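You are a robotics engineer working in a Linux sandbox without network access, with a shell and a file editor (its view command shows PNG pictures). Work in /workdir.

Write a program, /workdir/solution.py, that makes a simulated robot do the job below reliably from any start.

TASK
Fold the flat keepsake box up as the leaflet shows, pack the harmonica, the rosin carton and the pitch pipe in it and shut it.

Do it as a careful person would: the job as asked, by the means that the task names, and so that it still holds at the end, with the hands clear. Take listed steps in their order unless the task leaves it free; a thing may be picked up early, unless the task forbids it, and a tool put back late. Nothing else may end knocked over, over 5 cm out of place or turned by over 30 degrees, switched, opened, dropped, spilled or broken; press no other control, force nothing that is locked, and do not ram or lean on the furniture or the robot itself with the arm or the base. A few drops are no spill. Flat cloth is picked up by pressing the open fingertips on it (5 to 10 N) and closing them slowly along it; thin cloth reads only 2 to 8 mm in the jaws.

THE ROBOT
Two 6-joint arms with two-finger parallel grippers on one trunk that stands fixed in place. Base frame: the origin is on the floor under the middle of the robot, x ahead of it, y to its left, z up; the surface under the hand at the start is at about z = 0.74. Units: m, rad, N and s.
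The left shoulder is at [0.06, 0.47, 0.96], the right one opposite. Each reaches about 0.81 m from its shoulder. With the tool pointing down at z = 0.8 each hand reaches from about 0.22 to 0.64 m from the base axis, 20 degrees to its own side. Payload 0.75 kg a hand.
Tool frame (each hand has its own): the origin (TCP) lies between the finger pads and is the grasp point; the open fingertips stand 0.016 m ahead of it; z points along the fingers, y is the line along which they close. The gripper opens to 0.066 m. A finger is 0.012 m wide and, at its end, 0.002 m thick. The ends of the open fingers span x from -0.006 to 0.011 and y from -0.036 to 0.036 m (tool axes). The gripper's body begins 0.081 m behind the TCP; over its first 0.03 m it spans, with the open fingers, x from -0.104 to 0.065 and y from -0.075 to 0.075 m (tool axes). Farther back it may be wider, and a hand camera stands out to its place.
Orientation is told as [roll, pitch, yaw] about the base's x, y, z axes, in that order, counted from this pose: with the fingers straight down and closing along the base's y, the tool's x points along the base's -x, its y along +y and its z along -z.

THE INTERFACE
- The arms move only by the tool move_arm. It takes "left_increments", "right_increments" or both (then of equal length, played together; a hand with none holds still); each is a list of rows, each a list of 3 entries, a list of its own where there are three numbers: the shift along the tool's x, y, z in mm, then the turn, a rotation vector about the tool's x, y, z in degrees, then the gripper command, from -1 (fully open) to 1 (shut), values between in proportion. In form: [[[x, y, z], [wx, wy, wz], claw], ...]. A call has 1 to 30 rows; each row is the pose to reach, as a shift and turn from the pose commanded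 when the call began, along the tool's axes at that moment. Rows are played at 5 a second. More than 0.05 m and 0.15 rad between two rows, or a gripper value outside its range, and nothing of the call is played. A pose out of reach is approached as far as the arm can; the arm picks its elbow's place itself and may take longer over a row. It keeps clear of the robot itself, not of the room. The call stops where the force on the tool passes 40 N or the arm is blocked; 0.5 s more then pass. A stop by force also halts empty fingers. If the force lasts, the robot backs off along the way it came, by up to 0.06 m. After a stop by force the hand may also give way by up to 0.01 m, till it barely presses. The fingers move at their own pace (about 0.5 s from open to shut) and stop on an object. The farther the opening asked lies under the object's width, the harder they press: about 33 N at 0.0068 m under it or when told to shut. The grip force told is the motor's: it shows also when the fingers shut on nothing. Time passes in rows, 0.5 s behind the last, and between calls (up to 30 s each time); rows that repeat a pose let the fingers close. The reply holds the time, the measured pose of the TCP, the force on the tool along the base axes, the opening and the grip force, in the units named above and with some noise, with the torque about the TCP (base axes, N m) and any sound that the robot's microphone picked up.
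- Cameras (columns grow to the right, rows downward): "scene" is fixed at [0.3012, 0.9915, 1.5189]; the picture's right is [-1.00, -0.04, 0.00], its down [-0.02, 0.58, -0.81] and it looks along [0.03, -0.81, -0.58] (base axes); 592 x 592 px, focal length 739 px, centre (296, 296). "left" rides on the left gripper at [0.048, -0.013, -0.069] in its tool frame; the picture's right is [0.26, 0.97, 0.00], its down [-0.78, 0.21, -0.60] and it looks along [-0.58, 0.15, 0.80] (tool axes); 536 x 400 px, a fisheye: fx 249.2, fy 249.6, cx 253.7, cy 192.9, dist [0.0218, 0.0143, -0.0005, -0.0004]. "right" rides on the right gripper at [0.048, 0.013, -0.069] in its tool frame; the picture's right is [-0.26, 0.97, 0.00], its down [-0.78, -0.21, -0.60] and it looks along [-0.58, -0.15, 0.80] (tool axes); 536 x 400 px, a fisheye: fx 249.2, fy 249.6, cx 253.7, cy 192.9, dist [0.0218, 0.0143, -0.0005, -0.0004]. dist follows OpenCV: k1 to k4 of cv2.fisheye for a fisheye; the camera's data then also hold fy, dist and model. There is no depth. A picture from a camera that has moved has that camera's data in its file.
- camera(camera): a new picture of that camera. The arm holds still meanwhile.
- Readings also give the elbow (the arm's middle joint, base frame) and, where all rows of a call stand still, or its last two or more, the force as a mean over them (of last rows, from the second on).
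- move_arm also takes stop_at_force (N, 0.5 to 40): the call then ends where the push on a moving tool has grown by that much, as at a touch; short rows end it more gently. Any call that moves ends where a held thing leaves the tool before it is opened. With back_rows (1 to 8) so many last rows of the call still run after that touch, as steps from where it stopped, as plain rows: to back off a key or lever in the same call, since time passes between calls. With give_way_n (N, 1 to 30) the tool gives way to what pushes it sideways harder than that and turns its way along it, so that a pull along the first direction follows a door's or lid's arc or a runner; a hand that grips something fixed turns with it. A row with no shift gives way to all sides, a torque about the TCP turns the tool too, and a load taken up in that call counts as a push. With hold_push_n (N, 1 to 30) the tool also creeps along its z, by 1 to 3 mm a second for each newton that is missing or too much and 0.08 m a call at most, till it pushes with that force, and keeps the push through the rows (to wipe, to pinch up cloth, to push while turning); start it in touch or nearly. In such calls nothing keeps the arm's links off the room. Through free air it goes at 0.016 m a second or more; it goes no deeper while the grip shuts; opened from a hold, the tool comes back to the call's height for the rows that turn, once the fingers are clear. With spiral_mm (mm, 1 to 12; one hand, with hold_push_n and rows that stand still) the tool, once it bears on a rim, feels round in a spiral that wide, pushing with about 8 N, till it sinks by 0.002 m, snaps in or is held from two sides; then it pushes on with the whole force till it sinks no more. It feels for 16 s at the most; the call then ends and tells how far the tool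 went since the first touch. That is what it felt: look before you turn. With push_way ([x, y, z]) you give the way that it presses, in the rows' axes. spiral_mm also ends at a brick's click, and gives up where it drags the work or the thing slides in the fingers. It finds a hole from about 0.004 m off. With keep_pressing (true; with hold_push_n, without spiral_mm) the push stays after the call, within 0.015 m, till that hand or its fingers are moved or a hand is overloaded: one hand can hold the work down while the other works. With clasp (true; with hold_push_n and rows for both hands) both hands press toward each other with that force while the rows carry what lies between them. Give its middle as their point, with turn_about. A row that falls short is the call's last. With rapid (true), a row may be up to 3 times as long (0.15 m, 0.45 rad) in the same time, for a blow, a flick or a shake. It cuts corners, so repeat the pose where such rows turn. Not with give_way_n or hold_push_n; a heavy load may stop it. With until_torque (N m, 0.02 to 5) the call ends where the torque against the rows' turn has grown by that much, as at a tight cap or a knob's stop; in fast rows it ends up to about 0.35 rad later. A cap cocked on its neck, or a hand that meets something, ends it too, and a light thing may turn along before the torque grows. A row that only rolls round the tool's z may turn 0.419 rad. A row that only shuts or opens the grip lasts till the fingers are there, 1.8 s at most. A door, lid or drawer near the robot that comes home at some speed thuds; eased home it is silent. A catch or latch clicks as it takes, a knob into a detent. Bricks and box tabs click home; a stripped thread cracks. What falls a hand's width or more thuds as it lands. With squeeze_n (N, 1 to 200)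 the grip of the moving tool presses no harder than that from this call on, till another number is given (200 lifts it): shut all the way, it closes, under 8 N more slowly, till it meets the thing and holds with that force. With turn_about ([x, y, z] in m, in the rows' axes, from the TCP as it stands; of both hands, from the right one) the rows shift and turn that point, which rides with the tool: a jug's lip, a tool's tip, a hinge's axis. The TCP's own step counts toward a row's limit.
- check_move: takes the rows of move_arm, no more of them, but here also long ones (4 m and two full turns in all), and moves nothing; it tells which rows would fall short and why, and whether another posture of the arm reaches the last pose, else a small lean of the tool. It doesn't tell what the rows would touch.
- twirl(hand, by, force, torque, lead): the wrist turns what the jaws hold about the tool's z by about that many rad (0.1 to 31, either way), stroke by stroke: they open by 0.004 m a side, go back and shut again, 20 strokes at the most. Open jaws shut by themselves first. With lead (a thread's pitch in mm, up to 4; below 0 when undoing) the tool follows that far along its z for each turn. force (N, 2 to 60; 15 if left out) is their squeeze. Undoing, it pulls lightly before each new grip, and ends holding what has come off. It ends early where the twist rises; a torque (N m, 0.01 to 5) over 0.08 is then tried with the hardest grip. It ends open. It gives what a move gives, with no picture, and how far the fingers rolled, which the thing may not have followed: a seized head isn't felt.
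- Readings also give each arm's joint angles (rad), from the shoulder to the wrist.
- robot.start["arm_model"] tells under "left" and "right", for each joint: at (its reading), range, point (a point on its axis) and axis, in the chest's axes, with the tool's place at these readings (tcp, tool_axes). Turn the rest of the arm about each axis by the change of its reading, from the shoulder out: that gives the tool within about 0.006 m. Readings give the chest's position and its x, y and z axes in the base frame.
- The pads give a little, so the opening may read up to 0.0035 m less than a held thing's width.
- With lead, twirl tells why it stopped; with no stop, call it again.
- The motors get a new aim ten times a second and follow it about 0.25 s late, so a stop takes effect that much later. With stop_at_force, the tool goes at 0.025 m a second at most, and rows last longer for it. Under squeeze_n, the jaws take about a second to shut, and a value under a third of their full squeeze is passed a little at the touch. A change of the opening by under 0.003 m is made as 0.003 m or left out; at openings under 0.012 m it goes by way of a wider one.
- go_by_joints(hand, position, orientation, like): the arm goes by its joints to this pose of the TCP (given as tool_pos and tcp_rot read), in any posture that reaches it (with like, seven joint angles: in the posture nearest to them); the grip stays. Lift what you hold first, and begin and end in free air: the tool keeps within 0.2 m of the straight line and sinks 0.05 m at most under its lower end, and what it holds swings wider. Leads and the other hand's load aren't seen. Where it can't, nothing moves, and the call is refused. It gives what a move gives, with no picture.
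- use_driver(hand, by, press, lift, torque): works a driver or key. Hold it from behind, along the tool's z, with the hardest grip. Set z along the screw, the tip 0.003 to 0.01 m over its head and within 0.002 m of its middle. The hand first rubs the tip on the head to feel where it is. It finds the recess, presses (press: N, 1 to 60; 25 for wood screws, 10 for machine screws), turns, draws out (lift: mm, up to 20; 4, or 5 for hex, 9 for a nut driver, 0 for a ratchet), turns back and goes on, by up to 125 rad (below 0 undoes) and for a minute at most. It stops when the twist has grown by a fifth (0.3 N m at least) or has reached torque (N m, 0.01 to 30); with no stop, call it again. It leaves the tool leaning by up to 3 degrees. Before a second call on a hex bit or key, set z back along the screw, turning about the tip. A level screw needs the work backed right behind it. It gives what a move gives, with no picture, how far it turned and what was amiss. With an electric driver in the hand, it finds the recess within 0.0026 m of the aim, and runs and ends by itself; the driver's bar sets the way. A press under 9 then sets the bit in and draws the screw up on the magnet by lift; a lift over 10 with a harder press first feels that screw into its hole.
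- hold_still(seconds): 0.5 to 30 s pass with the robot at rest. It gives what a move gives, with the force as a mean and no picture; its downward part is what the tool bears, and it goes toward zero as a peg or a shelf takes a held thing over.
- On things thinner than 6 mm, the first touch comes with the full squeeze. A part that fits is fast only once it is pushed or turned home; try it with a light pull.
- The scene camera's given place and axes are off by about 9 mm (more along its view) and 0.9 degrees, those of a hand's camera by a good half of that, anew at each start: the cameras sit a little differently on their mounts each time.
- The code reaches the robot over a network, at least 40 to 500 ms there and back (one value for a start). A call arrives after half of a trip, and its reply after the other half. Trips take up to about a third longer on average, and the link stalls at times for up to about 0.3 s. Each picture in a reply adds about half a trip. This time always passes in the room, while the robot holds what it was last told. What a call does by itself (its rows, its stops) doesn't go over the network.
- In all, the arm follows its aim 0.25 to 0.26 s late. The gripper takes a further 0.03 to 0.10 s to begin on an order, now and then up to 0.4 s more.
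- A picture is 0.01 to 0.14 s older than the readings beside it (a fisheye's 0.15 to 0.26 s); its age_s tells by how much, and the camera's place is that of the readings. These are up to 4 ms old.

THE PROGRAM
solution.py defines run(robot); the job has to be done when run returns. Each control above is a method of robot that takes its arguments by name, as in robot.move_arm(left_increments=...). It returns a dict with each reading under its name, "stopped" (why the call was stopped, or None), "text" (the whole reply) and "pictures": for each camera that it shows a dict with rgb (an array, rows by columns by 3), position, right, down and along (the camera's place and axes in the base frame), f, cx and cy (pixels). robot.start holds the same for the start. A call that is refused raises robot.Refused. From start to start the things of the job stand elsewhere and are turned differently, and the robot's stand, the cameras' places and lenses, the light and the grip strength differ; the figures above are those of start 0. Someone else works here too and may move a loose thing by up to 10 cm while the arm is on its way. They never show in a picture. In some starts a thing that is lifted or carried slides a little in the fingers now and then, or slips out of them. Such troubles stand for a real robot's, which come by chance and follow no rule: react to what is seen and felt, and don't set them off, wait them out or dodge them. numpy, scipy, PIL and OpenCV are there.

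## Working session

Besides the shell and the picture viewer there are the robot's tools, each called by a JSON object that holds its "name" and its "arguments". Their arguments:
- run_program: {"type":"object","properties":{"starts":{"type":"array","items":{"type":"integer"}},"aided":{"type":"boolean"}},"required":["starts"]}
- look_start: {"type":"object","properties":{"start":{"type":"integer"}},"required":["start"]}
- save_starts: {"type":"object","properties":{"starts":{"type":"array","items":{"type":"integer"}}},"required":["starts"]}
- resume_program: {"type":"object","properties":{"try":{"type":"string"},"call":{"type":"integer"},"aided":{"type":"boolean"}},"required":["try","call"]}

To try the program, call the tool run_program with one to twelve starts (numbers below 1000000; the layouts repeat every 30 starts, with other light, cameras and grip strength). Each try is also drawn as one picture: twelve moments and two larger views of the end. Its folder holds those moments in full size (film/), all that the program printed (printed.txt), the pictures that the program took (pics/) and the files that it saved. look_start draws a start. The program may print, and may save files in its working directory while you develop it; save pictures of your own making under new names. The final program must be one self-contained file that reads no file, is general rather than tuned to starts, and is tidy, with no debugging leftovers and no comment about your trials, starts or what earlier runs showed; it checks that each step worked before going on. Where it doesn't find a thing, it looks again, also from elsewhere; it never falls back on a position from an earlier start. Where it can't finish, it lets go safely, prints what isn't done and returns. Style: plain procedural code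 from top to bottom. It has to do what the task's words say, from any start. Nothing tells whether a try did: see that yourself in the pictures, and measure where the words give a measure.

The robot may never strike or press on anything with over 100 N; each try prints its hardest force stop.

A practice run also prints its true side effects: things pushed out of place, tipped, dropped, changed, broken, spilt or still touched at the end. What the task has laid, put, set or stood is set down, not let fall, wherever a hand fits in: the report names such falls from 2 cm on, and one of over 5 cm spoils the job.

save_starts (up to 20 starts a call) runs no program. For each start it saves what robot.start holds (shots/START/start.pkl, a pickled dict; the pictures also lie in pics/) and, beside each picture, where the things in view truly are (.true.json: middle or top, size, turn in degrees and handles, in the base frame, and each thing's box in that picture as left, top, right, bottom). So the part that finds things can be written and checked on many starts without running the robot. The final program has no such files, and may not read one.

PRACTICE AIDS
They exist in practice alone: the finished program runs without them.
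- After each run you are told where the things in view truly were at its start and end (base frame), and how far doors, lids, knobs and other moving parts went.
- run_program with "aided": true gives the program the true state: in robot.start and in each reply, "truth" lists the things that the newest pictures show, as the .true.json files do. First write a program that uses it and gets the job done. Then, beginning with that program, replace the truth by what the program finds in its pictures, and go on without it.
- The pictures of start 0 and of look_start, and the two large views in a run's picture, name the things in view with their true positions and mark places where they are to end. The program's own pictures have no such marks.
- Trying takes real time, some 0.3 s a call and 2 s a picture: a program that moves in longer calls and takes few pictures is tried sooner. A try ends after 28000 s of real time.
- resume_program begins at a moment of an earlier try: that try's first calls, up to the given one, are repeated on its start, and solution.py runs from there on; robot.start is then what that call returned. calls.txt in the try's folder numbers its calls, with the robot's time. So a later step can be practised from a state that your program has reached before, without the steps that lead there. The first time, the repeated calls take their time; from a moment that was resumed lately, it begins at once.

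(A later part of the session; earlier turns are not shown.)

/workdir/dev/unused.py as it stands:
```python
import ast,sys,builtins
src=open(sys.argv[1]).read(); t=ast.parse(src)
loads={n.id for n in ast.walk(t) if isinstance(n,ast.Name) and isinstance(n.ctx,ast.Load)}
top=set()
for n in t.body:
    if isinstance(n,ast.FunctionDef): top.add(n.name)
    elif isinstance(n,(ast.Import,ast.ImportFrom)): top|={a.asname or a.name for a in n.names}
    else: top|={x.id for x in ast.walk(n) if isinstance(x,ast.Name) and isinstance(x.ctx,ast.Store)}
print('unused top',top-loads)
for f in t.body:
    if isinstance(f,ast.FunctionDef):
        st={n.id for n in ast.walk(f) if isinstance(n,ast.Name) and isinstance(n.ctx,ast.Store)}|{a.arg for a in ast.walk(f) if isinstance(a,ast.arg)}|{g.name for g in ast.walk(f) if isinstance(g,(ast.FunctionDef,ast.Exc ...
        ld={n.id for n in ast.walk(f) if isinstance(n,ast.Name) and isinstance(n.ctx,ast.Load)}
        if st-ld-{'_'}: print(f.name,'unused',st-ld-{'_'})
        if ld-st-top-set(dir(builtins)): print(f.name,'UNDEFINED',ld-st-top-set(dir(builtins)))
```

{"name": "resume_program", "arguments": {"try": "089_start183", "call": 214, "aided": true}}

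```text
start 183: the program ran to its end; ended at 404 s after 19 calls; force stops 0; side effects: none; picture: runs/093_start183/film.png
truly, at the start (base frame, m): flat keepsake box middle [0.394, -0.153, 0.741], turned -174.0 degrees; harmonica middle [0.548, 0.129, 0.749], turned -175.0 degrees; flat keepsake box inside top [0.394, -0.155, 0.743], turned -174.0 degrees; rosin carton middle [0.328, 0.147, 0.749], turned 12.0 degrees; pitch pipe middle [0.407, 0.17, 0.748], turned 77.0 degrees; flat keepsake box inner wall middle [0.374, 0.025, 0.741], turned to 0.0 degrees (shut 90.0, open 0.0); flat keepsake box wall top middle [0.377, -0.003, 0.741], turned to -0.0 degrees (shut 90.0, open 0.0); flat keepsake box front wall middle [0.38, -0.032, 0.741], turned to -0.0 degrees (shut 90.0, open 0.0); flat keepsake box right side middle [0.277, -0.166, 0.741], turned to 0.0 degrees (shut 90.0, open 0.0); flat keepsake box left front ear middle [0.497, -0.019, 0.741], turned to -0.0 degrees (shut 90.0, open 0.0); flat keepsake box right front ear middle [0.264, -0.044, 0.741], turned to -0.0 degrees (shut 90.0, open 0.0); flat keepsake box right back ear middle [0.29, -0.287, 0.741], turned to 0.0 degrees (shut 90.0, open 0.0); flat keepsake box back wall middle [0.407, -0.275, 0.741], turned to -0.0 degrees (shut 90.0, open 0.0); flat keepsake box left side middle [0.51, -0.141, 0.741], turned to 0.0 degrees (shut 90.0, open 0.0); flat keepsake box left back ear middle [0.523, -0.262, 0.741], turned to 0.0 degrees (shut 90.0, open 0.0); flat keepsake box right lid wing middle [0.313, -0.406, 0.741], turned to 0.0 degrees (shut 90.0, open 0.0)
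truly, at the end (base frame, m): flat keepsake box middle [0.394, -0.153, 0.741], turned -174.0 degrees; harmonica middle [0.496, 0.235, 0.749], turned -177.0 degrees; flat keepsake box inside top [0.394, -0.155, 0.743], turned -174.0 degrees; rosin carton middle [0.328, 0.147, 0.749], turned 12.0 degrees; pitch pipe middle [0.407, 0.17, 0.748], turned 77.0 degrees; flat keepsake box left front ear middle [0.497, -0.019, 0.741], turned to -0.0 degrees (shut 90.0, open 0.0); flat keepsake box inner wall middle [0.374, 0.025, 0.741], turned to 0.0 degrees (shut 90.0, open 0.0); flat keepsake box wall top middle [0.377, -0.003, 0.741], turned to -0.0 degrees (shut 90.0, open 0.0); flat keepsake box right lid wing middle [0.313, -0.406, 0.741], turned to 0.0 degrees (shut 90.0, open 0.0); flat keepsake box front wall middle [0.38, -0.032, 0.741], turned to -0.0 degrees (shut 90.0, open 0.0); flat keepsake box lid flap middle [0.431, -0.503, 0.741], turned to 0.0 degrees (shut 90.0, open 0.0); flat keepsake box lid middle [0.419, -0.391, 0.741], turned to 0.0 degrees (shut 90.0, open 0.0); flat keepsake box right back ear middle [0.29, -0.287, 0.741], turned to 0.0 degrees (shut 90.0, open 0.0); flat keepsake box left side middle [0.51, -0.141, 0.741], turned to 0.0 degrees (shut 90.0, open 0.0); flat keepsake box right front ear middle [0.264, -0.044, 0.741], turned to -0.0 degrees (shut 90.0, open 0.0)
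truly, parts that move: flat keepsake box inner wall turns from 90 (shut) to 0 (open) degrees: 0 at the start, 0 to 0 on the way, 0 at the end; flat keepsake box wall top turns from 90 (shut) to 0 (open) degrees: -0 at the start, -0 to -0 on the way, -0 at the end; flat keepsake box front wall turns from 90 (shut) to 0 (open) degrees: -0 at the start, -0 to -0 on the way, -0 at the end; flat keepsake box right side turns from 90 (shut) to 0 (open) degrees: 0 at the start, 0 to 0 on the way, 0 at the end; flat keepsake box left front ear turns from 90 (shut) to 0 (open) degrees: -0 at the start, -0 to -0 on the way, -0 at the end; flat keepsake box right front ear turns from 90 (shut) to 0 (open) degrees: -0 at the start, -0 to -0 on the way, -0 at the end; flat keepsake box right back ear turns from 90 (shut) to 0 (open) degrees: 0 at the start, 0 to 0 on the way, 0 at the end; flat keepsake box back wall turns from 90 (shut) to 0 (open) degrees: -0 at the start, -0 to -0 on the way, -0 at the end
089_start183 214 0.0015656854249494817
harmonica 63 -> 180 [ 9. -2.]
[104 380s 227s] on edge harmonica 0.79445267 [0.501 0.209 0.74 ] 0.4407549 {'nam ['63']
[109 389s 232s] rolling 0.017 []
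[116 401s 241s] on edge harmonica 0.2786641 [0.425 0.148 0.74 ] 0.6945939 {'name ['18']
[119 403s 243s] hover harmonica 0.69210666 [0.505 0.233 0.74 ] [0.496, 0.235, 0. []
```

```bash
cd /workdir && python3 dev/final.py && python3 dev/unused.py solution.py; python3 -m pyflakes solution.py; cp solution.py dev/clean12.py; rm -rf dev/src_bak12; cp -r src dev/src_bak12; diff dev/clean11.py dev/clean12.py | grep '^>' | cut -c3-; df -h /workdir | tail -1
```

```text
1875 lines, longest 120
unused top {'run'}
search_pose unused {'score'}
def match_shape(views, images, length, breadth, height, low, high, cell):
    """How well, where and how turned a shape at that height best matches the votes in that part of the table."""
    votes = sum(table_map(view, image, low, high, cell, height) for view, image in zip(views, images))
def match_thing(views, name, low, high, cell):
    height = THICK * (0.7 if name == 'rosin carton' else 1)
    return match_shape(views, [thing_votes(view, name) for view in views], *THINGS[name][:2], height, low, high, cell)


def match_on_edge(view, name, low, high, cell):
    """Match a thing that stands on its long edge; the harmonica then shows its comb, which is as yellow as card."""
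    length, breadth = THINGS[name][:2]
    votes, thick = (card_votes(view), THICK / 2) if name == 'harmonica' else (thing_votes(view, name), THICK)
    return match_shape([view], [votes], length, thick, breadth, low, high, cell)


def view_from_above(point):
    point_camera('left', point + 0.27 * UP, point, EY, clear=box_top() + 0.035)
    return take_view('left')


            score, *place = match_thing([view_from_above(middle)], name, middle[:2] - 0.15, middle[:2] + 0.15, 0.0015)
def rolling_ways(middle, along):
    """Ways to take a standing thing, roll it past its balance and draw back, those away from the box first."""
    ways = []
    for across in sorted(np.cross(UP, [along, -along]), key=lambda across: across @ (at(0, 0, 0) - middle)):
        for lean in (0, 15, -15, 30, -30):
            for sign in (-1, 1):
                start = rot(across, lean) @ down(sign * across)
                end, point = rot(np.cross(UP, across), 48) @ start, middle + 0.014 * across + 0.018 * UP
                ways.append([(middle + 0.013 * UP, start), (point, end), (point - 0.03 * end[:, 2], end)])
    return ways


def lay_flat(name):
    """A thing that slipped from the fingers may stand on its long edge; if so, roll it over."""
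    hand = 'left'
    for _ in range(3):
        middle = SEEN[name][0]
        view, area = view_from_above(middle), (middle[:2] - 0.075, middle[:2] + 0.075, 0.0015)
        score, middle, along = match_on_edge(view, name, *area)
        in_box = abs(box_axes() @ (middle - at(0, 0, 0))).max() < 0.11
        if in_box or score < max(match_thing([view], name, *area)[0] + 0.1, 0.6):
            return
        start, end, back = first_reachable(hand, rolling_ways(middle, along), f'the {name}')
        if dip(hand, *start, 0.042, 0.025) and stay(hand, 0, 6, squeeze_n=THINGS[name][2]):
            go(hand, *end)
            stay(hand, THICK + 0.01, 3)
            go(hand, *back, step=0.008)
            SEEN[name] = [np.r_[end[0][:2], TABLE], along]
        lift(hand, 0.05)


    if not arrived:
        lay_flat(name)
/dev/vda        252G  8.8G   73G  11% /
python3.13: No module named pyflakes
```

{"name": "run_program", "arguments": {"starts": [201,202,204,206,207,209,210,212,214,218,219,220]}}

```text
start 201: the program ran to its end; ended at 2514 s after 1416 calls; force stops 6, the hardest at 40 N; side effects: none; picture: runs/094_start201/film.png
truly, at the start (base frame, m): flat keepsake box middle [0.378, -0.195, 0.741], turned 167.0 degrees; harmonica middle [0.524, 0.074, 0.749], turned -80.0 degrees; flat keepsake box inside top [0.377, -0.196, 0.743], turned 167.0 degrees; rosin carton middle [0.402, 0.077, 0.749], turned 16.0 degrees; pitch pipe middle [0.302, 0.169, 0.748], turned -115.0 degrees; flat keepsake box right side middle [0.263, -0.169, 0.741], turned to 0.0 degrees (shut 90.0, open 0.0); flat keepsake box right front ear middle [0.291, -0.049, 0.741], turned to -0.0 degrees (shut 90.0, open 0.0); flat keepsake box front wall middle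 [0.405, -0.076, 0.741], turned to -0.0 degrees (shut 90.0, open 0.0); flat keepsake box wall top middle [0.411, -0.047, 0.741], turned to -0.0 degrees (shut 90.0, open 0.0); flat keepsake box right back ear middle [0.237, -0.288, 0.741], turned to 0.0 degrees (shut 90.0, open 0.0); flat keepsake box inner wall middle [0.417, -0.02, 0.741], turned to 0.0 degrees (shut 90.0, open 0.0); flat keepsake box back wall middle [0.351, -0.314, 0.741], turned to -0.0 degrees (shut 90.0, open 0.0); flat keepsake box left side middle [0.492, -0.221, 0.741], turned to 0.0 degrees (shut 90.0, open 0.0); flat keepsake box left front ear middle [0.519, -0.101, 0.741], turned to -0.0 degrees (shut 90.0, open 0.0); flat keepsake box left back ear middle [0.465, -0.339, 0.741], turned to 0.0 degrees (shut 90.0, open 0.0); flat keepsake box right lid wing middle [0.22, -0.408, 0.741], turned to 0.0 degrees (shut 90.0, open 0.0)
truly, at the end (base frame, m): flat keepsake box middle [0.361, -0.035, 0.741], turned -168.0 degrees; flat keepsake box inside top [0.362, -0.037, 0.743], turned -168.0 degrees; flat keepsake box wall top middle [0.341, 0.056, 0.793], turned to 88.8 degrees (shut 90.0, open 0.0); flat keepsake box front wall middle [0.34, 0.06, 0.767], turned to 89.4 degrees (shut 90.0, open 0.0); flat keepsake box inner wall middle [0.342, 0.053, 0.768], turned to 90.4 degrees (shut 90.0, open 0.0); flat keepsake box lid flap middle [0.343, 0.05, 0.769], turned to 90.3 degrees (shut 90.0, open 0.0); flat keepsake box right back ear middle [0.319, -0.137, 0.767], turned to 95.6 degrees (shut 90.0, open 0.0); flat keepsake box back wall middle [0.382, -0.129, 0.767], turned to 90.6 degrees (shut 90.0, open 0.0); flat keepsake box lid middle [0.362, -0.039, 0.792], turned to 90.0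 degrees (shut 90.0, open 0.0); flat keepsake box left lid wing middle [0.447, -0.017, 0.771], turned to 87.9 degrees (shut 90.0, open 0.0); flat keepsake box left side middle [0.451, -0.015, 0.767], turned to 89.4 degrees (shut 90.0, open 0.0); flat keepsake box right lid wing middle [0.276, -0.055, 0.771], turned to 87.9 degrees (shut 90.0, open 0.0); flat keepsake box right side middle [0.272, -0.055, 0.767], turned to 89.3 degrees (shut 90.0, open 0.0); box leaflet middle [0.691, -0.328, 0.873], turned -91.0 degrees
truly, parts that move: flat keepsake box right side turns from 90 (shut) to 0 (open) degrees: 0 at the start, 0 to 158.1 on the way, 89.3 at the end; flat keepsake box right front ear turns from 90 (shut) to 0 (open) degrees: -0 at the start, -68.6 to 104.8 on the way, 89.6 at the end; flat keepsake box front wall turns from 90 (shut) to 0 (open) degrees: -0 at the start, -1.6 to 91.9 on the way, 89.4 at the end; flat keepsake box wall top turns from 90 (shut) to 0 (open) degrees: -0 at the start, -0.1 to 90.2 on the way, 88.8 at the end; flat keepsake box right back ear turns from 90 (shut) to 0 (open) degrees: 0 at the start, -68.5 to 172 on the way, 95.6 at the end; flat keepsake box inner wall turns from 90 (shut) to 0 (open) degrees: 0 at the start, 0 to 120.9 on the way, 90.4 at the end; flat keepsake box back wall turns from 90 (shut) to 0 (open) degrees: -0 at the start, -1.5 to 90.6 on the way, 90.6 at the end; flat keepsake box left side turns from 90 (shut) to 0 (open) degrees: 0 at the start, 0 to 153.9 on the way, 89.4 at the end
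The box is folded, packed and shut.

start 202: the program ran to its end; ended at 2677 s after 1356 calls; force stops 8, the hardest at 49 N; side effects: none; picture: runs/094_start202/film.png
truly, at the start (base frame, m): flat keepsake box middle [0.427, -0.186, 0.741], turned 148.0 degrees; harmonica middle [0.624, 0.111, 0.749], turned -133.0 degrees; flat keepsake box inside top [0.426, -0.187, 0.743], turned 148.0 degrees; rosin carton middle [0.331, 0.089, 0.749], turned 40.0 degrees; pitch pipe middle [0.343, 0.27, 0.748], turned 142.0 degrees; flat keepsake box right side middle [0.328, -0.123, 0.741], turned to 0.0 degrees (shut 90.0, open 0.0); flat keepsake box right front ear middle [0.394, -0.02, 0.741], turned to -0.0 degrees (shut 90.0, open 0.0); flat keepsake box right back ear middle [0.263, -0.226, 0.741], turned to 0.0 degrees (shut 90.0, open 0.0); flat keepsake box back wall middle [0.362, -0.289, 0.741], turned to -0.0 degrees (shut 90.0, open 0.0); flat keepsake box front wall middle [0.492, -0.082, 0.741], turned to -0.0 degrees (shut 90.0, open 0.0); flat keepsake box wall top middle [0.508, -0.058, 0.741], turned to -0.0 degrees (shut 90.0, open 0.0); flat keepsake box inner wall middle [0.523, -0.034, 0.741], turned to -0.0 degrees (shut 90.0, open 0.0); flat keepsake box right lid wing middle [0.207, -0.334, 0.741], turned to 0.0 degrees (shut 90.0, open 0.0); flat keepsake box left side middle [0.526, -0.248, 0.741], turned to 0.0 degrees (shut 90.0, open 0.0); flat keepsake box lid middle [0.3, -0.388, 0.741], turned to 0.0 degrees (shut 90.0, open 0.0); flat keepsake box left back ear middle [0.461, -0.351, 0.741], turned to 0.0 degrees (shut 90.0, open 0.0)
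truly, at the end (base frame, m): flat keepsake box middle [0.36, -0.035, 0.741], turned -166.0 degrees; flat keepsake box inside top [0.361, -0.036, 0.743], turned -166.0 degrees; flat keepsake box wall top middle [0.338, 0.056, 0.792], turned to 90.6 degrees (shut 90.0, open 0.0); flat keepsake box front wall middle [0.337, 0.059, 0.767], turned to 89.4 degrees (shut 90.0, open 0.0); flat keepsake box inner wall middle [0.339, 0.053, 0.767], turned to 88.6 degrees (shut 90.0, open 0.0); flat keepsake box lid flap middle [0.34, 0.05, 0.769], turned to 90.1 degrees (shut 90.0, open 0.0); flat keepsake box right back ear middle [0.32, -0.137, 0.767], turned to 96.2 degrees (shut 90.0, open 0.0); flat keepsake box back wall middle [0.383, -0.128, 0.767], turned to 90.7 degrees (shut 90.0, open 0.0); flat keepsake box lid middle [0.361, -0.039, 0.791], turned to 90.2 degrees (shut 90.0, open 0.0); flat keepsake box left lid wing middle [0.446, -0.015, 0.771], turned to 87.9 degrees (shut 90.0, open 0.0); flat keepsake box left side middle [0.449, -0.013, 0.767], turned to 89.4 degrees (shut 90.0, open 0.0); flat keepsake box right lid wing middle [0.275, -0.057, 0.771], turned to 87.9 degrees (shut 90.0, open 0.0); flat keepsake box right side middle [0.271, -0.056, 0.767], turned to 89.4 degrees (shut 90.0, open 0.0)
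truly, parts that move: flat keepsake box right side turns from 90 (shut) to 0 (open) degrees: 0 at the start, 0 to 155.2 on the way, 89.4 at the end; flat keepsake box right front ear turns from 90 (shut) to 0 (open) degrees: -0 at the start, -59.6 to 103.8 on the way, 89.6 at the end; flat keepsake box right back ear turns from 90 (shut) to 0 (open) degrees: 0 at the start, -59.5 to 172 on the way, 96.2 at the end; flat keepsake box back wall turns from 90 (shut) to 0 (open) degrees: -0 at the start, -1.3 to 90.7 on the way, 90.7 at the end; flat keepsake box front wall turns from 90 (shut) to 0 (open) degrees: -0 at the start, -2 to 90.7 on the way, 89.4 at the end; flat keepsake box wall top turns from 90 (shut) to 0 (open) degrees: -0 at the start, -0.1 to 92 on the way, 90.6 at the end; flat keepsake box inner wall turns from 90 (shut) to 0 (open) degrees: -0 at the start, -0 to 123.4 on the way, 88.6 at the end; flat keepsake box right lid wing turns from 90 (shut) to 0 (open) degrees: 0 at the start, 0 to 110.2 on the way, 87.9 at the end
The box is folded, packed and shut.

start 204: the program ran to its end; ended at 2308 s after 1184 calls; force stops 7, the hardest at 47 N; side effects: none; picture: runs/094_start204/film.png
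truly, at the start (base frame, m): flat keepsake box middle [0.403, -0.26, 0.741], turned 149.0 degrees; harmonica middle [0.514, 0.024, 0.749], turned 46.0 degrees; flat keepsake box inside top [0.403, -0.261, 0.743], turned 149.0 degrees; rosin carton middle [0.311, -0.008, 0.749], turned -177.0 degrees; pitch pipe middle [0.417, 0.154, 0.748], turned -145.0 degrees; flat keepsake box right side middle [0.303, -0.2, 0.741], turned to 0.0 degrees (shut 90.0, open 0.0); flat keepsake box right front ear middle [0.366, -0.095, 0.741], turned to -0.0 degrees (shut 90.0, open 0.0); flat keepsake box front wall middle [0.466, -0.155, 0.741], turned to -0.0 degrees (shut 90.0, open 0.0); flat keepsake box wall top middle [0.481, -0.13, 0.741], turned to -0.0 degrees (shut 90.0, open 0.0); flat keepsake box inner wall middle [0.495, -0.106, 0.741], turned to -0.0 degrees (shut 90.0, open 0.0); flat keepsake box right back ear middle [0.241, -0.304, 0.741], turned to 0.0 degrees (shut 90.0, open 0.0); flat keepsake box back wall middle [0.341, -0.365, 0.741], turned to -0.0 degrees (shut 90.0, open 0.0); flat keepsake box left side middle [0.504, -0.32, 0.741], turned to 0.0 degrees (shut 90.0, open 0.0); flat keepsake box left front ear middle [0.567, -0.214, 0.741], turned to -0.0 degrees (shut 90.0, open 0.0); flat keepsake box left back ear middle [0.442, -0.424, 0.741], turned to 0.0 degrees (shut 90.0, open 0.0); flat keepsake box right lid wing middle [0.187, -0.413, 0.741], turned to 0.0 degrees (shut 90.0, open 0.0)
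truly, at the end (base frame, m): flat keepsake box middle [0.36, -0.043, 0.741], turned -165.0 degrees; flat keepsake box inside top [0.36, -0.045, 0.743], turned -165.0 degrees; flat keepsake box wall top middle [0.336, 0.047, 0.793], turned to 90.0 degrees (shut 90.0, open 0.0); flat keepsake box front wall middle [0.335, 0.05, 0.767], turned to 89.4 degrees (shut 90.0, open 0.0); flat keepsake box inner wall middle [0.337, 0.043, 0.767], turned to 89.2 degrees (shut 90.0, open 0.0); flat keepsake box lid flap middle [0.338, 0.04, 0.771], turned to 90.8 degrees (shut 90.0, open 0.0); flat keepsake box right back ear middle [0.321, -0.146, 0.767], turned to 96.8 degrees (shut 90.0, open 0.0); flat keepsake box back wall middle [0.384, -0.137, 0.767], turned to 90.7 degrees (shut 90.0, open 0.0); flat keepsake box lid middle [0.361, -0.048, 0.792], turned to 89.6 degrees (shut 90.0, open 0.0); flat keepsake box left lid wing middle [0.445, -0.022, 0.772], turned to 87.8 degrees (shut 90.0, open 0.0); flat keepsake box left side middle [0.449, -0.02, 0.767], turned to 89.2 degrees (shut 90.0, open 0.0); flat keepsake box right lid wing middle [0.275, -0.066, 0.772], turned to 87.8 degrees (shut 90.0, open 0.0); flat keepsake box right side middle [0.271, -0.066, 0.767], turned to 89.3 degrees (shut 90.0, open 0.0)
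truly, parts that move: flat keepsake box right side turns from 90 (shut) to 0 (open) degrees: 0 at the start, 0 to 157.1 on the way, 89.3 at the end; flat keepsake box right front ear turns from 90 (shut) to 0 (open) degrees: -0 at the start, -67.9 to 105.8 on the way, 89.6 at the end; flat keepsake box front wall turns from 90 (shut) to 0 (open) degrees: -0 at the start, -2.9 to 90.9 on the way, 89.4 at the end; flat keepsake box wall top turns from 90 (shut) to 0 (open) degrees: -0 at the start, -0.1 to 90.9 on the way, 90 at the end; flat keepsake box inner wall turns from 90 (shut) to 0 (open) degrees: -0 at the start, -0 to 121.9 on the way, 89.2 at the end; flat keepsake box right back ear turns from 90 (shut) to 0 (open) degrees: 0 at the start, -67.8 to 97.5 on the way, 96.8 at the end; flat keepsake box back wall turns from 90 (shut) to 0 (open) degrees: -0 at the start, -1.6 to 90.7 on the way, 90.7 at the end; flat keepsake box left side turns from 90 (shut) to 0 (open) degrees: 0 at the start, 0 to 156.9 on the way, 89.2 at the end
The box is folded, packed and shut.

start 206: the program ran to its end; ended at 2420 s after 1250 calls; force stops 3, the hardest at 46 N; side effects: none; picture: runs/094_start206/film.png
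truly, at the start (base frame, m): flat keepsake box middle [0.302, -0.053, 0.741], turned 170.0 degrees; harmonica middle [0.463, 0.222, 0.749], turned -74.0 degrees; flat keepsake box inside top [0.301, -0.055, 0.743], turned 170.0 degrees; rosin carton middle [0.312, 0.389, 0.749], turned -82.0 degrees; pitch pipe middle [0.37, 0.265, 0.748], turned 66.0 degrees; flat keepsake box front wall middle [0.323, 0.067, 0.741], turned to -0.0 degrees (shut 90.0, open 0.0); flat keepsake box wall top middle [0.328, 0.096, 0.741], turned to -0.0 degrees (shut 90.0, open 0.0); flat keepsake box right side middle [0.186, -0.033, 0.741], turned to 0.0 degrees (shut 90.0, open 0.0); flat keepsake box right front ear middle [0.207, 0.088, 0.741], turned to -0.0 degrees (shut 90.0, open 0.0); flat keepsake box inner wall middle [0.333, 0.124, 0.741], turned to 0.0 degrees (shut 90.0, open 0.0); flat keepsake box left side middle [0.417, -0.073, 0.741], turned to 0.0 degrees (shut 90.0, open 0.0); flat keepsake box left front ear middle [0.438, 0.047, 0.741], turned to -0.0 degrees (shut 90.0, open 0.0); flat keepsake box back wall middle [0.28, -0.173, 0.741], turned to -0.0 degrees (shut 90.0, open 0.0); flat keepsake box right back ear middle [0.165, -0.153, 0.741], turned to 0.0 degrees (shut 90.0, open 0.0); flat keepsake box left back ear middle [0.396, -0.193, 0.741], turned to 0.0 degrees (shut 90.0, open 0.0); box leaflet middle [0.647, 0.045, 0.873], turned -86.0 degrees
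truly, at the end (base frame, m): flat keepsake box middle [0.362, -0.036, 0.741], turned -165.0 degrees; flat keepsake box inside top [0.362, -0.037, 0.743], turned -165.0 degrees; flat keepsake box wall top middle [0.337, 0.055, 0.792], turned to 91.0 degrees (shut 90.0, open 0.0); flat keepsake box front wall middle [0.336, 0.058, 0.767], turned to 89.4 degrees (shut 90.0, open 0.0); flat keepsake box inner wall middle [0.338, 0.051, 0.767], turned to 88.2 degrees (shut 90.0, open 0.0); flat keepsake box lid flap middle [0.339, 0.048, 0.767], turned to 89.6 degrees (shut 90.0, open 0.0); flat keepsake box right back ear middle [0.325, -0.14, 0.767], turned to 95.4 degrees (shut 90.0, open 0.0); flat keepsake box back wall middle [0.388, -0.128, 0.767], turned to 90.6 degrees (shut 90.0, open 0.0); flat keepsake box lid middle [0.363, -0.04, 0.79], turned to 90.8 degrees (shut 90.0, open 0.0); flat keepsake box left lid wing middle [0.447, -0.014, 0.77], turned to 87.9 degrees (shut 90.0, open 0.0); flat keepsake box left side middle [0.45, -0.011, 0.767], turned to 89.5 degrees (shut 90.0, open 0.0); flat keepsake box right lid wing middle [0.278, -0.06, 0.77], turned to 87.9 degrees (shut 90.0, open 0.0); flat keepsake box right side middle [0.274, -0.06, 0.767], turned to 89.5 degrees (shut 90.0, open 0.0)
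truly, parts that move: flat keepsake box front wall turns from 90 (shut) to 0 (open) degrees: -0 at the start, -2.9 to 90.7 on the way, 89.4 at the end; flat keepsake box wall top turns from 90 (shut) to 0 (open) degrees: -0 at the start, -0.1 to 92.1 on the way, 91 at the end; flat keepsake box right side turns from 90 (shut) to 0 (open) degrees: 0 at the start, 0 to 153.1 on the way, 89.5 at the end; flat keepsake box right front ear turns from 90 (shut) to 0 (open) degrees: -0 at the start, -55.2 to 104.9 on the way, 89.6 at the end; flat keepsake box inner wall turns from 90 (shut) to 0 (open) degrees: 0 at the start, 0 to 124.1 on the way, 88.2 at the end; flat keepsake box left side turns from 90 (shut) to 0 (open) degrees: 0 at the start, 0 to 156.8 on the way, 89.5 at the end; flat keepsake box left front ear turns from 90 (shut) to 0 (open) degrees: -0 at the start, -67.5 to 105.2 on the way, 89.6 at the end; flat keepsake box back wall turns from 90 (shut) to 0 (open) degrees: -0 at the start, -1.7 to 90.7 on the way, 90.6 at the end
The box is folded, packed and shut.

start 207: the program ran to its end; ended at 2395 s after 1303 calls; force stops 6, the hardest at 43 N; side effects: none; picture: runs/094_start207/film.png
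truly, at the start (base frame, m): flat keepsake box middle [0.442, -0.22, 0.741], turned -178.0 degrees; harmonica middle [0.302, 0.055, 0.749], turned 108.0 degrees; flat keepsake box inside top [0.442, -0.222, 0.743], turned -178.0 degrees; rosin carton middle [0.52, 0.123, 0.749], turned -131.0 degrees; pitch pipe middle [0.344, 0.171, 0.748], turned 159.0 degrees; flat keepsake box right side middle [0.325, -0.224, 0.741], turned to 0.0 degrees (shut 90.0, open 0.0); flat keepsake box back wall middle [0.447, -0.342, 0.741], turned to -0.0 degrees (shut 90.0, open 0.0); flat keepsake box right back ear middle [0.33, -0.346, 0.741], turned to 0.0 degrees (shut 90.0, open 0.0); flat keepsake box front wall middle [0.438, -0.098, 0.741], turned to -0.0 degrees (shut 90.0, open 0.0); flat keepsake box right front ear middle [0.321, -0.102, 0.741], turned to -0.0 degrees (shut 90.0, open 0.0); flat keepsake box left side middle [0.559, -0.216, 0.741], turned to 0.0 degrees (shut 90.0, open 0.0); flat keepsake box wall top middle [0.437, -0.069, 0.741], turned to -0.0 degrees (shut 90.0, open 0.0); flat keepsake box left back ear middle [0.563, -0.338, 0.741], turned to 0.0 degrees (shut 90.0, open 0.0); flat keepsake box inner wall middle [0.436, -0.041, 0.741], turned to 0.0 degrees (shut 90.0, open 0.0); flat keepsake box lid middle [0.451, -0.459, 0.741], turned to 0.0 degrees (shut 90.0, open 0.0); flat keepsake box left front ear middle [0.555, -0.093, 0.741], turned to -0.0 degrees (shut 90.0, open 0.0)
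truly, at the end (base frame, m): flat keepsake box middle [0.364, -0.042, 0.741], turned -165.0 degrees; flat keepsake box inside top [0.365, -0.044, 0.743], turned -165.0 degrees; flat keepsake box wall top middle [0.34, 0.048, 0.792], turned to 92.2 degrees (shut 90.0, open 0.0); flat keepsake box front wall middle [0.339, 0.051, 0.767], turned to 89.4 degrees (shut 90.0, open 0.0); flat keepsake box inner wall middle [0.341, 0.044, 0.767], turned to 87.0 degrees (shut 90.0, open 0.0); flat keepsake box lid flap middle [0.342, 0.041, 0.769], turned to 90.3 degrees (shut 90.0, open 0.0); flat keepsake box right back ear middle [0.327, -0.146, 0.767], turned to 96.2 degrees (shut 90.0, open 0.0); flat keepsake box back wall middle [0.389, -0.135, 0.767], turned to 90.7 degrees (shut 90.0, open 0.0); flat keepsake box lid middle [0.365, -0.047, 0.791], turned to 90.0 degrees (shut 90.0, open 0.0); flat keepsake box left lid wing middle [0.449, -0.021, 0.771], turned to 87.9 degrees (shut 90.0, open 0.0); flat keepsake box left side middle [0.453, -0.019, 0.767], turned to 89.6 degrees (shut 90.0, open 0.0); flat keepsake box right lid wing middle [0.28, -0.066, 0.771], turned to 87.9 degrees (shut 90.0, open 0.0); flat keepsake box right side middle [0.276, -0.066, 0.767], turned to 89.5 degrees (shut 90.0, open 0.0); box leaflet middle [0.716, -0.344, 0.873], turned -94.0 degrees
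truly, parts that move: flat keepsake box right side turns from 90 (shut) to 0 (open) degrees: 0 at the start, 0 to 153.3 on the way, 89.5 at the end; flat keepsake box back wall turns from 90 (shut) to 0 (open) degrees: -0 at the start, -1.7 to 90.7 on the way, 90.7 at the end; flat keepsake box right back ear turns from 90 (shut) to 0 (open) degrees: 0 at the start, -51.8 to 172 on the way, 96.2 at the end; flat keepsake box front wall turns from 90 (shut) to 0 (open) degrees: -0 at the start, -1.4 to 90.7 on the way, 89.4 at the end; flat keepsake box right front ear turns from 90 (shut) to 0 (open) degrees: -0 at the start, -51.8 to 104.2 on the way, 89.6 at the end; flat keepsake box left side turns from 90 (shut) to 0 (open) degrees: 0 at the start, 0 to 162.4 on the way, 89.6 at the end; flat keepsake box wall top turns from 90 (shut) to 0 (open) degrees: -0 at the start, -0.1 to 93.8 on the way, 92.2 at the end; flat keepsake box left back ear turns from 90 (shut) to 0 (open) degrees: 0 at the start, -78.9 to 172 on the way, 96.3 at the end
The box is folded, packed and shut.

start 209: the program ran to its end; ended at 2146 s after 1205 calls; force stops 3, the hardest at 40 N; side effects: none; picture: runs/094_start209/film.png
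truly, at the start (base frame, m): flat keepsake box middle [0.396, -0.224, 0.741], turned 149.0 degrees; harmonica middle [0.529, 0.192, 0.749], turned -8.0 degrees; flat keepsake box inside top [0.395, -0.226, 0.743], turned 149.0 degrees; rosin carton middle [0.288, 0.107, 0.749], turned 131.0 degrees; pitch pipe middle [0.398, 0.121, 0.748], turned -25.0 degrees; flat keepsake box right side middle [0.295, -0.165, 0.741], turned to 0.0 degrees (shut 90.0, open 0.0); flat keepsake box front wall middle [0.458, -0.119, 0.741], turned to -0.0 degrees (shut 90.0, open 0.0); flat keepsake box right front ear middle [0.357, -0.059, 0.741], turned to -0.0 degrees (shut 90.0, open 0.0); flat keepsake box wall top middle [0.473, -0.094, 0.741], turned to -0.0 degrees (shut 90.0, open 0.0); flat keepsake box back wall middle [0.333, -0.329, 0.741], turned to -0.0 degrees (shut 90.0, open 0.0); flat keepsake box left side middle [0.496, -0.284, 0.741], turned to 0.0 degrees (shut 90.0, open 0.0); flat keepsake box right back ear middle [0.233, -0.269, 0.741], turned to 0.0 degrees (shut 90.0, open 0.0); flat keepsake box inner wall middle [0.487, -0.07, 0.741], turned to 0.0 degrees (shut 90.0, open 0.0); flat keepsake box left front ear middle [0.559, -0.179, 0.741], turned to -0.0 degrees (shut 90.0, open 0.0); flat keepsake box left back ear middle [0.434, -0.389, 0.741], turned to 0.0 degrees (shut 90.0, open 0.0); flat keepsake box lid middle [0.274, -0.43, 0.741], turned to 0.0 degrees (shut 90.0, open 0.0)
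truly, at the end (base frame, m): flat keepsake box middle [0.363, -0.04, 0.741], turned -165.0 degrees; flat keepsake box inside top [0.363, -0.042, 0.743], turned -165.0 degrees; flat keepsake box wall top middle [0.339, 0.05, 0.793], turned to 88.4 degrees (shut 90.0, open 0.0); flat keepsake box front wall middle [0.338, 0.054, 0.767], turned to 89.4 degrees (shut 90.0, open 0.0); flat keepsake box inner wall middle [0.34, 0.047, 0.768], turned to 90.8 degrees (shut 90.0, open 0.0); flat keepsake box lid flap middle [0.341, 0.044, 0.769], turned to 90.2 degrees (shut 90.0, open 0.0); flat keepsake box right back ear middle [0.323, -0.141, 0.767], turned to 101.1 degrees (shut 90.0, open 0.0); flat keepsake box back wall middle [0.387, -0.133, 0.767], turned to 90.7 degrees (shut 90.0, open 0.0); flat keepsake box lid middle [0.364, -0.044, 0.791], turned to 90.1 degrees (shut 90.0, open 0.0); flat keepsake box left lid wing middle [0.448, -0.019, 0.771], turned to 87.9 degrees (shut 90.0, open 0.0); flat keepsake box left side middle [0.451, -0.017, 0.767], turned to 89.3 degrees (shut 90.0, open 0.0); flat keepsake box right lid wing middle [0.278, -0.064, 0.771], turned to 87.9 degrees (shut 90.0, open 0.0); flat keepsake box right side middle [0.274, -0.063, 0.767], turned to 89.4 degrees (shut 90.0, open 0.0)
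truly, parts that move: flat keepsake box right side turns from 90 (shut) to 0 (open) degrees: 0 at the start, 0 to 155.5 on the way, 89.4 at the end; flat keepsake box front wall turns from 90 (shut) to 0 (open) degrees: -0 at the start, -2.3 to 90.6 on the way, 89.4 at the end; flat keepsake box right front ear turns from 90 (shut) to 0 (open) degrees: -0 at the start, -60.2 to 103.8 on the way, 89.6 at the end; flat keepsake box wall top turns from 90 (shut) to 0 (open) degrees: -0 at the start, -0.1 to 89.9 on the way, 88.4 at the end; flat keepsake box back wall turns from 90 (shut) to 0 (open) degrees: -0 at the start, -1.7 to 90.7 on the way, 90.7 at the end; flat keepsake box left side turns from 90 (shut) to 0 (open) degrees: 0 at the start, 0 to 155.4 on the way, 89.3 at the end; flat keepsake box right back ear turns from 90 (shut) to 0 (open) degrees: 0 at the start, -60.2 to 172 on the way, 101.1 at the end; flat keepsake box inner wall turns from 90 (shut) to 0 (open) degrees: 0 at the start, 0 to 123.8 on the way, 90.8 at the end
The box is folded, packed and shut.

start 210: the program ran to its end; ended at 2025 s after 1164 calls; force stops 2, the hardest at 42 N; side effects: none; picture: runs/094_start210/film.png
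truly, at the start (base frame, m): flat keepsake box middle [0.374, -0.141, 0.741], turned 159.0 degrees; harmonica middle [0.399, 0.235, 0.749], turned -105.0 degrees; flat keepsake box inside top [0.373, -0.143, 0.743], turned 159.0 degrees; rosin carton middle [0.521, 0.127, 0.749], turned -71.0 degrees; pitch pipe middle [0.269, 0.126, 0.748], turned -51.0 degrees; flat keepsake box inner wall middle [0.437, 0.027, 0.741], turned to 0.0 degrees (shut 90.0, open 0.0); flat keepsake box wall top middle [0.427, 0.001, 0.741], turned to -0.0 degrees (shut 90.0, open 0.0); flat keepsake box right front ear middle [0.307, 0.015, 0.741], turned to -0.0 degrees (shut 90.0, open 0.0); flat keepsake box front wall middle [0.417, -0.026, 0.741], turned to -0.0 degrees (shut 90.0, open 0.0); flat keepsake box right side middle [0.264, -0.1, 0.741], turned to 0.0 degrees (shut 90.0, open 0.0); flat keepsake box back wall middle [0.331, -0.255, 0.741], turned to -0.0 degrees (shut 90.0, open 0.0); flat keepsake box right back ear middle [0.221, -0.214, 0.741], turned to 0.0 degrees (shut 90.0, open 0.0); flat keepsake box left front ear middle [0.526, -0.067, 0.741], turned to -0.0 degrees (shut 90.0, open 0.0); flat keepsake box left side middle [0.483, -0.182, 0.741], turned to 0.0 degrees (shut 90.0, open 0.0); flat keepsake box left back ear middle [0.44, -0.296, 0.741], turned to 0.0 degrees (shut 90.0, open 0.0); flat keepsake box lid middle [0.289, -0.365, 0.741], turned to 0.0 degrees (shut 90.0, open 0.0)
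truly, at the end (base frame, m): flat keepsake box middle [0.365, -0.034, 0.741], turned -165.0 degrees; flat keepsake box inside top [0.366, -0.036, 0.743], turned -165.0 degrees; flat keepsake box wall top middle [0.342, 0.057, 0.793], turned to 88.3 degrees (shut 90.0, open 0.0); flat keepsake box front wall middle [0.341, 0.06, 0.767], turned to 89.4 degrees (shut 90.0, open 0.0); flat keepsake box inner wall middle [0.342, 0.053, 0.768], turned to 90.9 degrees (shut 90.0, open 0.0); flat keepsake box lid flap middle [0.343, 0.05, 0.77], turned to 90.3 degrees (shut 90.0, open 0.0); flat keepsake box right back ear middle [0.327, -0.138, 0.767], turned to 94.6 degrees (shut 90.0, open 0.0); flat keepsake box back wall middle [0.39, -0.127, 0.767], turned to 90.6 degrees (shut 90.0, open 0.0); flat keepsake box lid middle [0.366, -0.038, 0.792], turned to 90.0 degrees (shut 90.0, open 0.0); flat keepsake box left lid wing middle [0.45, -0.013, 0.771], turned to 87.9 degrees (shut 90.0, open 0.0); flat keepsake box left side middle [0.454, -0.011, 0.767], turned to 89.3 degrees (shut 90.0, open 0.0); flat keepsake box right lid wing middle [0.281, -0.057, 0.771], turned to 87.9 degrees (shut 90.0, open 0.0); flat keepsake box right side middle [0.276, -0.057, 0.767], turned to 89.3 degrees (shut 90.0, open 0.0)
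truly, parts that move: flat keepsake box inner wall turns from 90 (shut) to 0 (open) degrees: 0 at the start, 0 to 123.6 on the way, 90.9 at the end; flat keepsake box wall top turns from 90 (shut) to 0 (open) degrees: -0 at the start, -0.2 to 89.5 on the way, 88.3 at the end; flat keepsake box right front ear turns from 90 (shut) to 0 (open) degrees: -0 at the start, -73.5 to 105.3 on the way, 89.6 at the end; flat keepsake box front wall turns from 90 (shut) to 0 (open) degrees: -0 at the start, -1.4 to 90.7 on the way, 89.4 at the end; flat keepsake box right side turns from 90 (shut) to 0 (open) degrees: 0 at the start, 0 to 159 on the way, 89.3 at the end; flat keepsake box back wall turns from 90 (shut) to 0 (open) degrees: -0 at the start, -1.3 to 90.6 on the way, 90.6 at the end; flat keepsake box right back ear turns from 90 (shut) to 0 (open) degrees: 0 at the start, -73.5 to 172 on the way, 94.6 at the end; flat keepsake box left front ear turns from 90 (shut) to 0 (open) degrees: -0 at the start, -73.4 to 103.9 on the way, 89.6 at the end
The box is folded, packed and shut.

start 212: the program ran to its end; ended at 2079 s after 1191 calls; force stops 10, the hardest at 52 N; side effects: none; picture: runs/094_start212/film.png
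truly, at the start (base frame, m): flat keepsake box middle [0.353, -0.144, 0.741], turned -167.0 degrees; harmonica middle [0.41, 0.21, 0.749], turned -96.0 degrees; flat keepsake box inside top [0.353, -0.146, 0.743], turned -167.0 degrees; rosin carton middle [0.307, 0.104, 0.749], turned -15.0 degrees; pitch pipe middle [0.296, 0.208, 0.748], turned -145.0 degrees; flat keepsake box front wall middle [0.326, -0.025, 0.741], turned to -0.0 degrees (shut 90.0, open 0.0); flat keepsake box inner wall middle [0.313, 0.031, 0.741], turned to 0.0 degrees (shut 90.0, open 0.0); flat keepsake box wall top middle [0.319, 0.003, 0.741], turned to -0.0 degrees (shut 90.0, open 0.0); flat keepsake box right side middle [0.239, -0.17, 0.741], turned to 0.0 degrees (shut 90.0, open 0.0); flat keepsake box right front ear middle [0.212, -0.051, 0.741], turned to -0.0 degrees (shut 90.0, open 0.0); flat keepsake box left front ear middle [0.44, 0.001, 0.741], turned to -0.0 degrees (shut 90.0, open 0.0); flat keepsake box left side middle [0.467, -0.118, 0.741], turned to 0.0 degrees (shut 90.0, open 0.0); flat keepsake box back wall middle [0.38, -0.264, 0.741], turned to -0.0 degrees (shut 90.0, open 0.0); flat keepsake box right back ear middle [0.266, -0.289, 0.741], turned to 0.0 degrees (shut 90.0, open 0.0); flat keepsake box left back ear middle [0.494, -0.237, 0.741], turned to 0.0 degrees (shut 90.0, open 0.0); flat keepsake box lid middle [0.406, -0.378, 0.741], turned to 0.0 degrees (shut 90.0, open 0.0)
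truly, at the end (base frame, m): flat keepsake box middle [0.355, -0.041, 0.741], turned -164.0 degrees; harmonica middle [0.443, 0.211, 0.749], turned -74.0 degrees; flat keepsake box inside top [0.356, -0.043, 0.743], turned -164.0 degrees; rosin carton middle [0.348, 0.3, 0.749], turned -91.0 degrees; pitch pipe middle [0.296, 0.208, 0.748], turned -145.0 degrees; flat keepsake box lid flap middle [0.425, -0.291, 0.911], turned to 88.4 degrees (shut 90.0, open 0.0); flat keepsake box right lid wing middle [0.316, -0.256, 0.848], turned to 64.5 degrees (shut 90.0, open 0.0); flat keepsake box wall top middle [0.33, 0.049, 0.793], turned to 89.5 degrees (shut 90.0, open 0.0); flat keepsake box front wall middle [0.329, 0.052, 0.767], turned to 89.4 degrees (shut 90.0, open 0.0); flat keepsake box inner wall middle [0.331, 0.045, 0.767], turned to 89.7 degrees (shut 90.0, open 0.0); flat keepsake box lid middle [0.411, -0.24, 0.833], turned to 8.5 degrees (shut 90.0, open 0.0); flat keepsake box left side middle [0.444, -0.017, 0.767], turned to 89.3 degrees (shut 90.0, open 0.0); flat keepsake box left lid wing middle [0.502, -0.205, 0.848], turned to 59.6 degrees (shut 90.0, open 0.0); flat keepsake box right back ear middle [0.319, -0.146, 0.767], turned to 94.7 degrees (shut 90.0, open 0.0); flat keepsake box left back ear middle [0.441, -0.111, 0.767], turned to 95.8 degrees (shut 90.0, open 0.0); flat keepsake box back wall middle [0.387, -0.155, 0.756], turned to 34.3 degrees (shut 90.0, open 0.0)
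truly, parts that move: flat keepsake box front wall turns from 90 (shut) to 0 (open) degrees: -0 at the start, -1 to 90.6 on the way, 89.4 at the end; flat keepsake box inner wall turns from 90 (shut) to 0 (open) degrees: 0 at the start, 0 to 122.6 on the way, 89.7 at the end; flat keepsake box wall top turns from 90 (shut) to 0 (open) degrees: -0 at the start, -0.1 to 90.7 on the way, 89.5 at the end; flat keepsake box right side turns from 90 (shut) to 0 (open) degrees: 0 at the start, 0 to 158.7 on the way, 89.3 at the end; flat keepsake box right front ear turns from 90 (shut) to 0 (open) degrees: -0 at the start, -70.4 to 104.5 on the way, 89.6 at the end; flat keepsake box left front ear turns from 90 (shut) to 0 (open) degrees: -0 at the start, -78.6 to 103.5 on the way, 89.6 at the end; flat keepsake box left side turns from 90 (shut) to 0 (open) degrees: 0 at the start, 0 to 161.3 on the way, 89.3 at the end; flat keepsake box back wall turns from 90 (shut) to 0 (open) degrees: -0 at the start, -1.5 to 47.7 on the way, 34.3 at the end
Trouble in packing the three things: the left hand cannot reach [0.454 0.231 0.973].
The left hand could not be parked: the left hand cannot reach [0.455 0.23  0.969].
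Trouble in packing the three things: the left hand cannot reach [0.454 0.23  0.973].
The left hand could not be parked: the left hand cannot reach [0.455 0.23  0.965].
Trouble in packing the three things: the left hand cannot reach [0.453 0.231 0.973].
The left hand could not be parked: the left hand cannot reach [0.455 0.23  0.967].
Not done: packing the three things, shutting the lid.

start 214: the program ran to its end; ended at 3247 s after 1529 calls; force stops 12, the hardest at 40 N; side effects: none; picture: runs/094_start214/film.png
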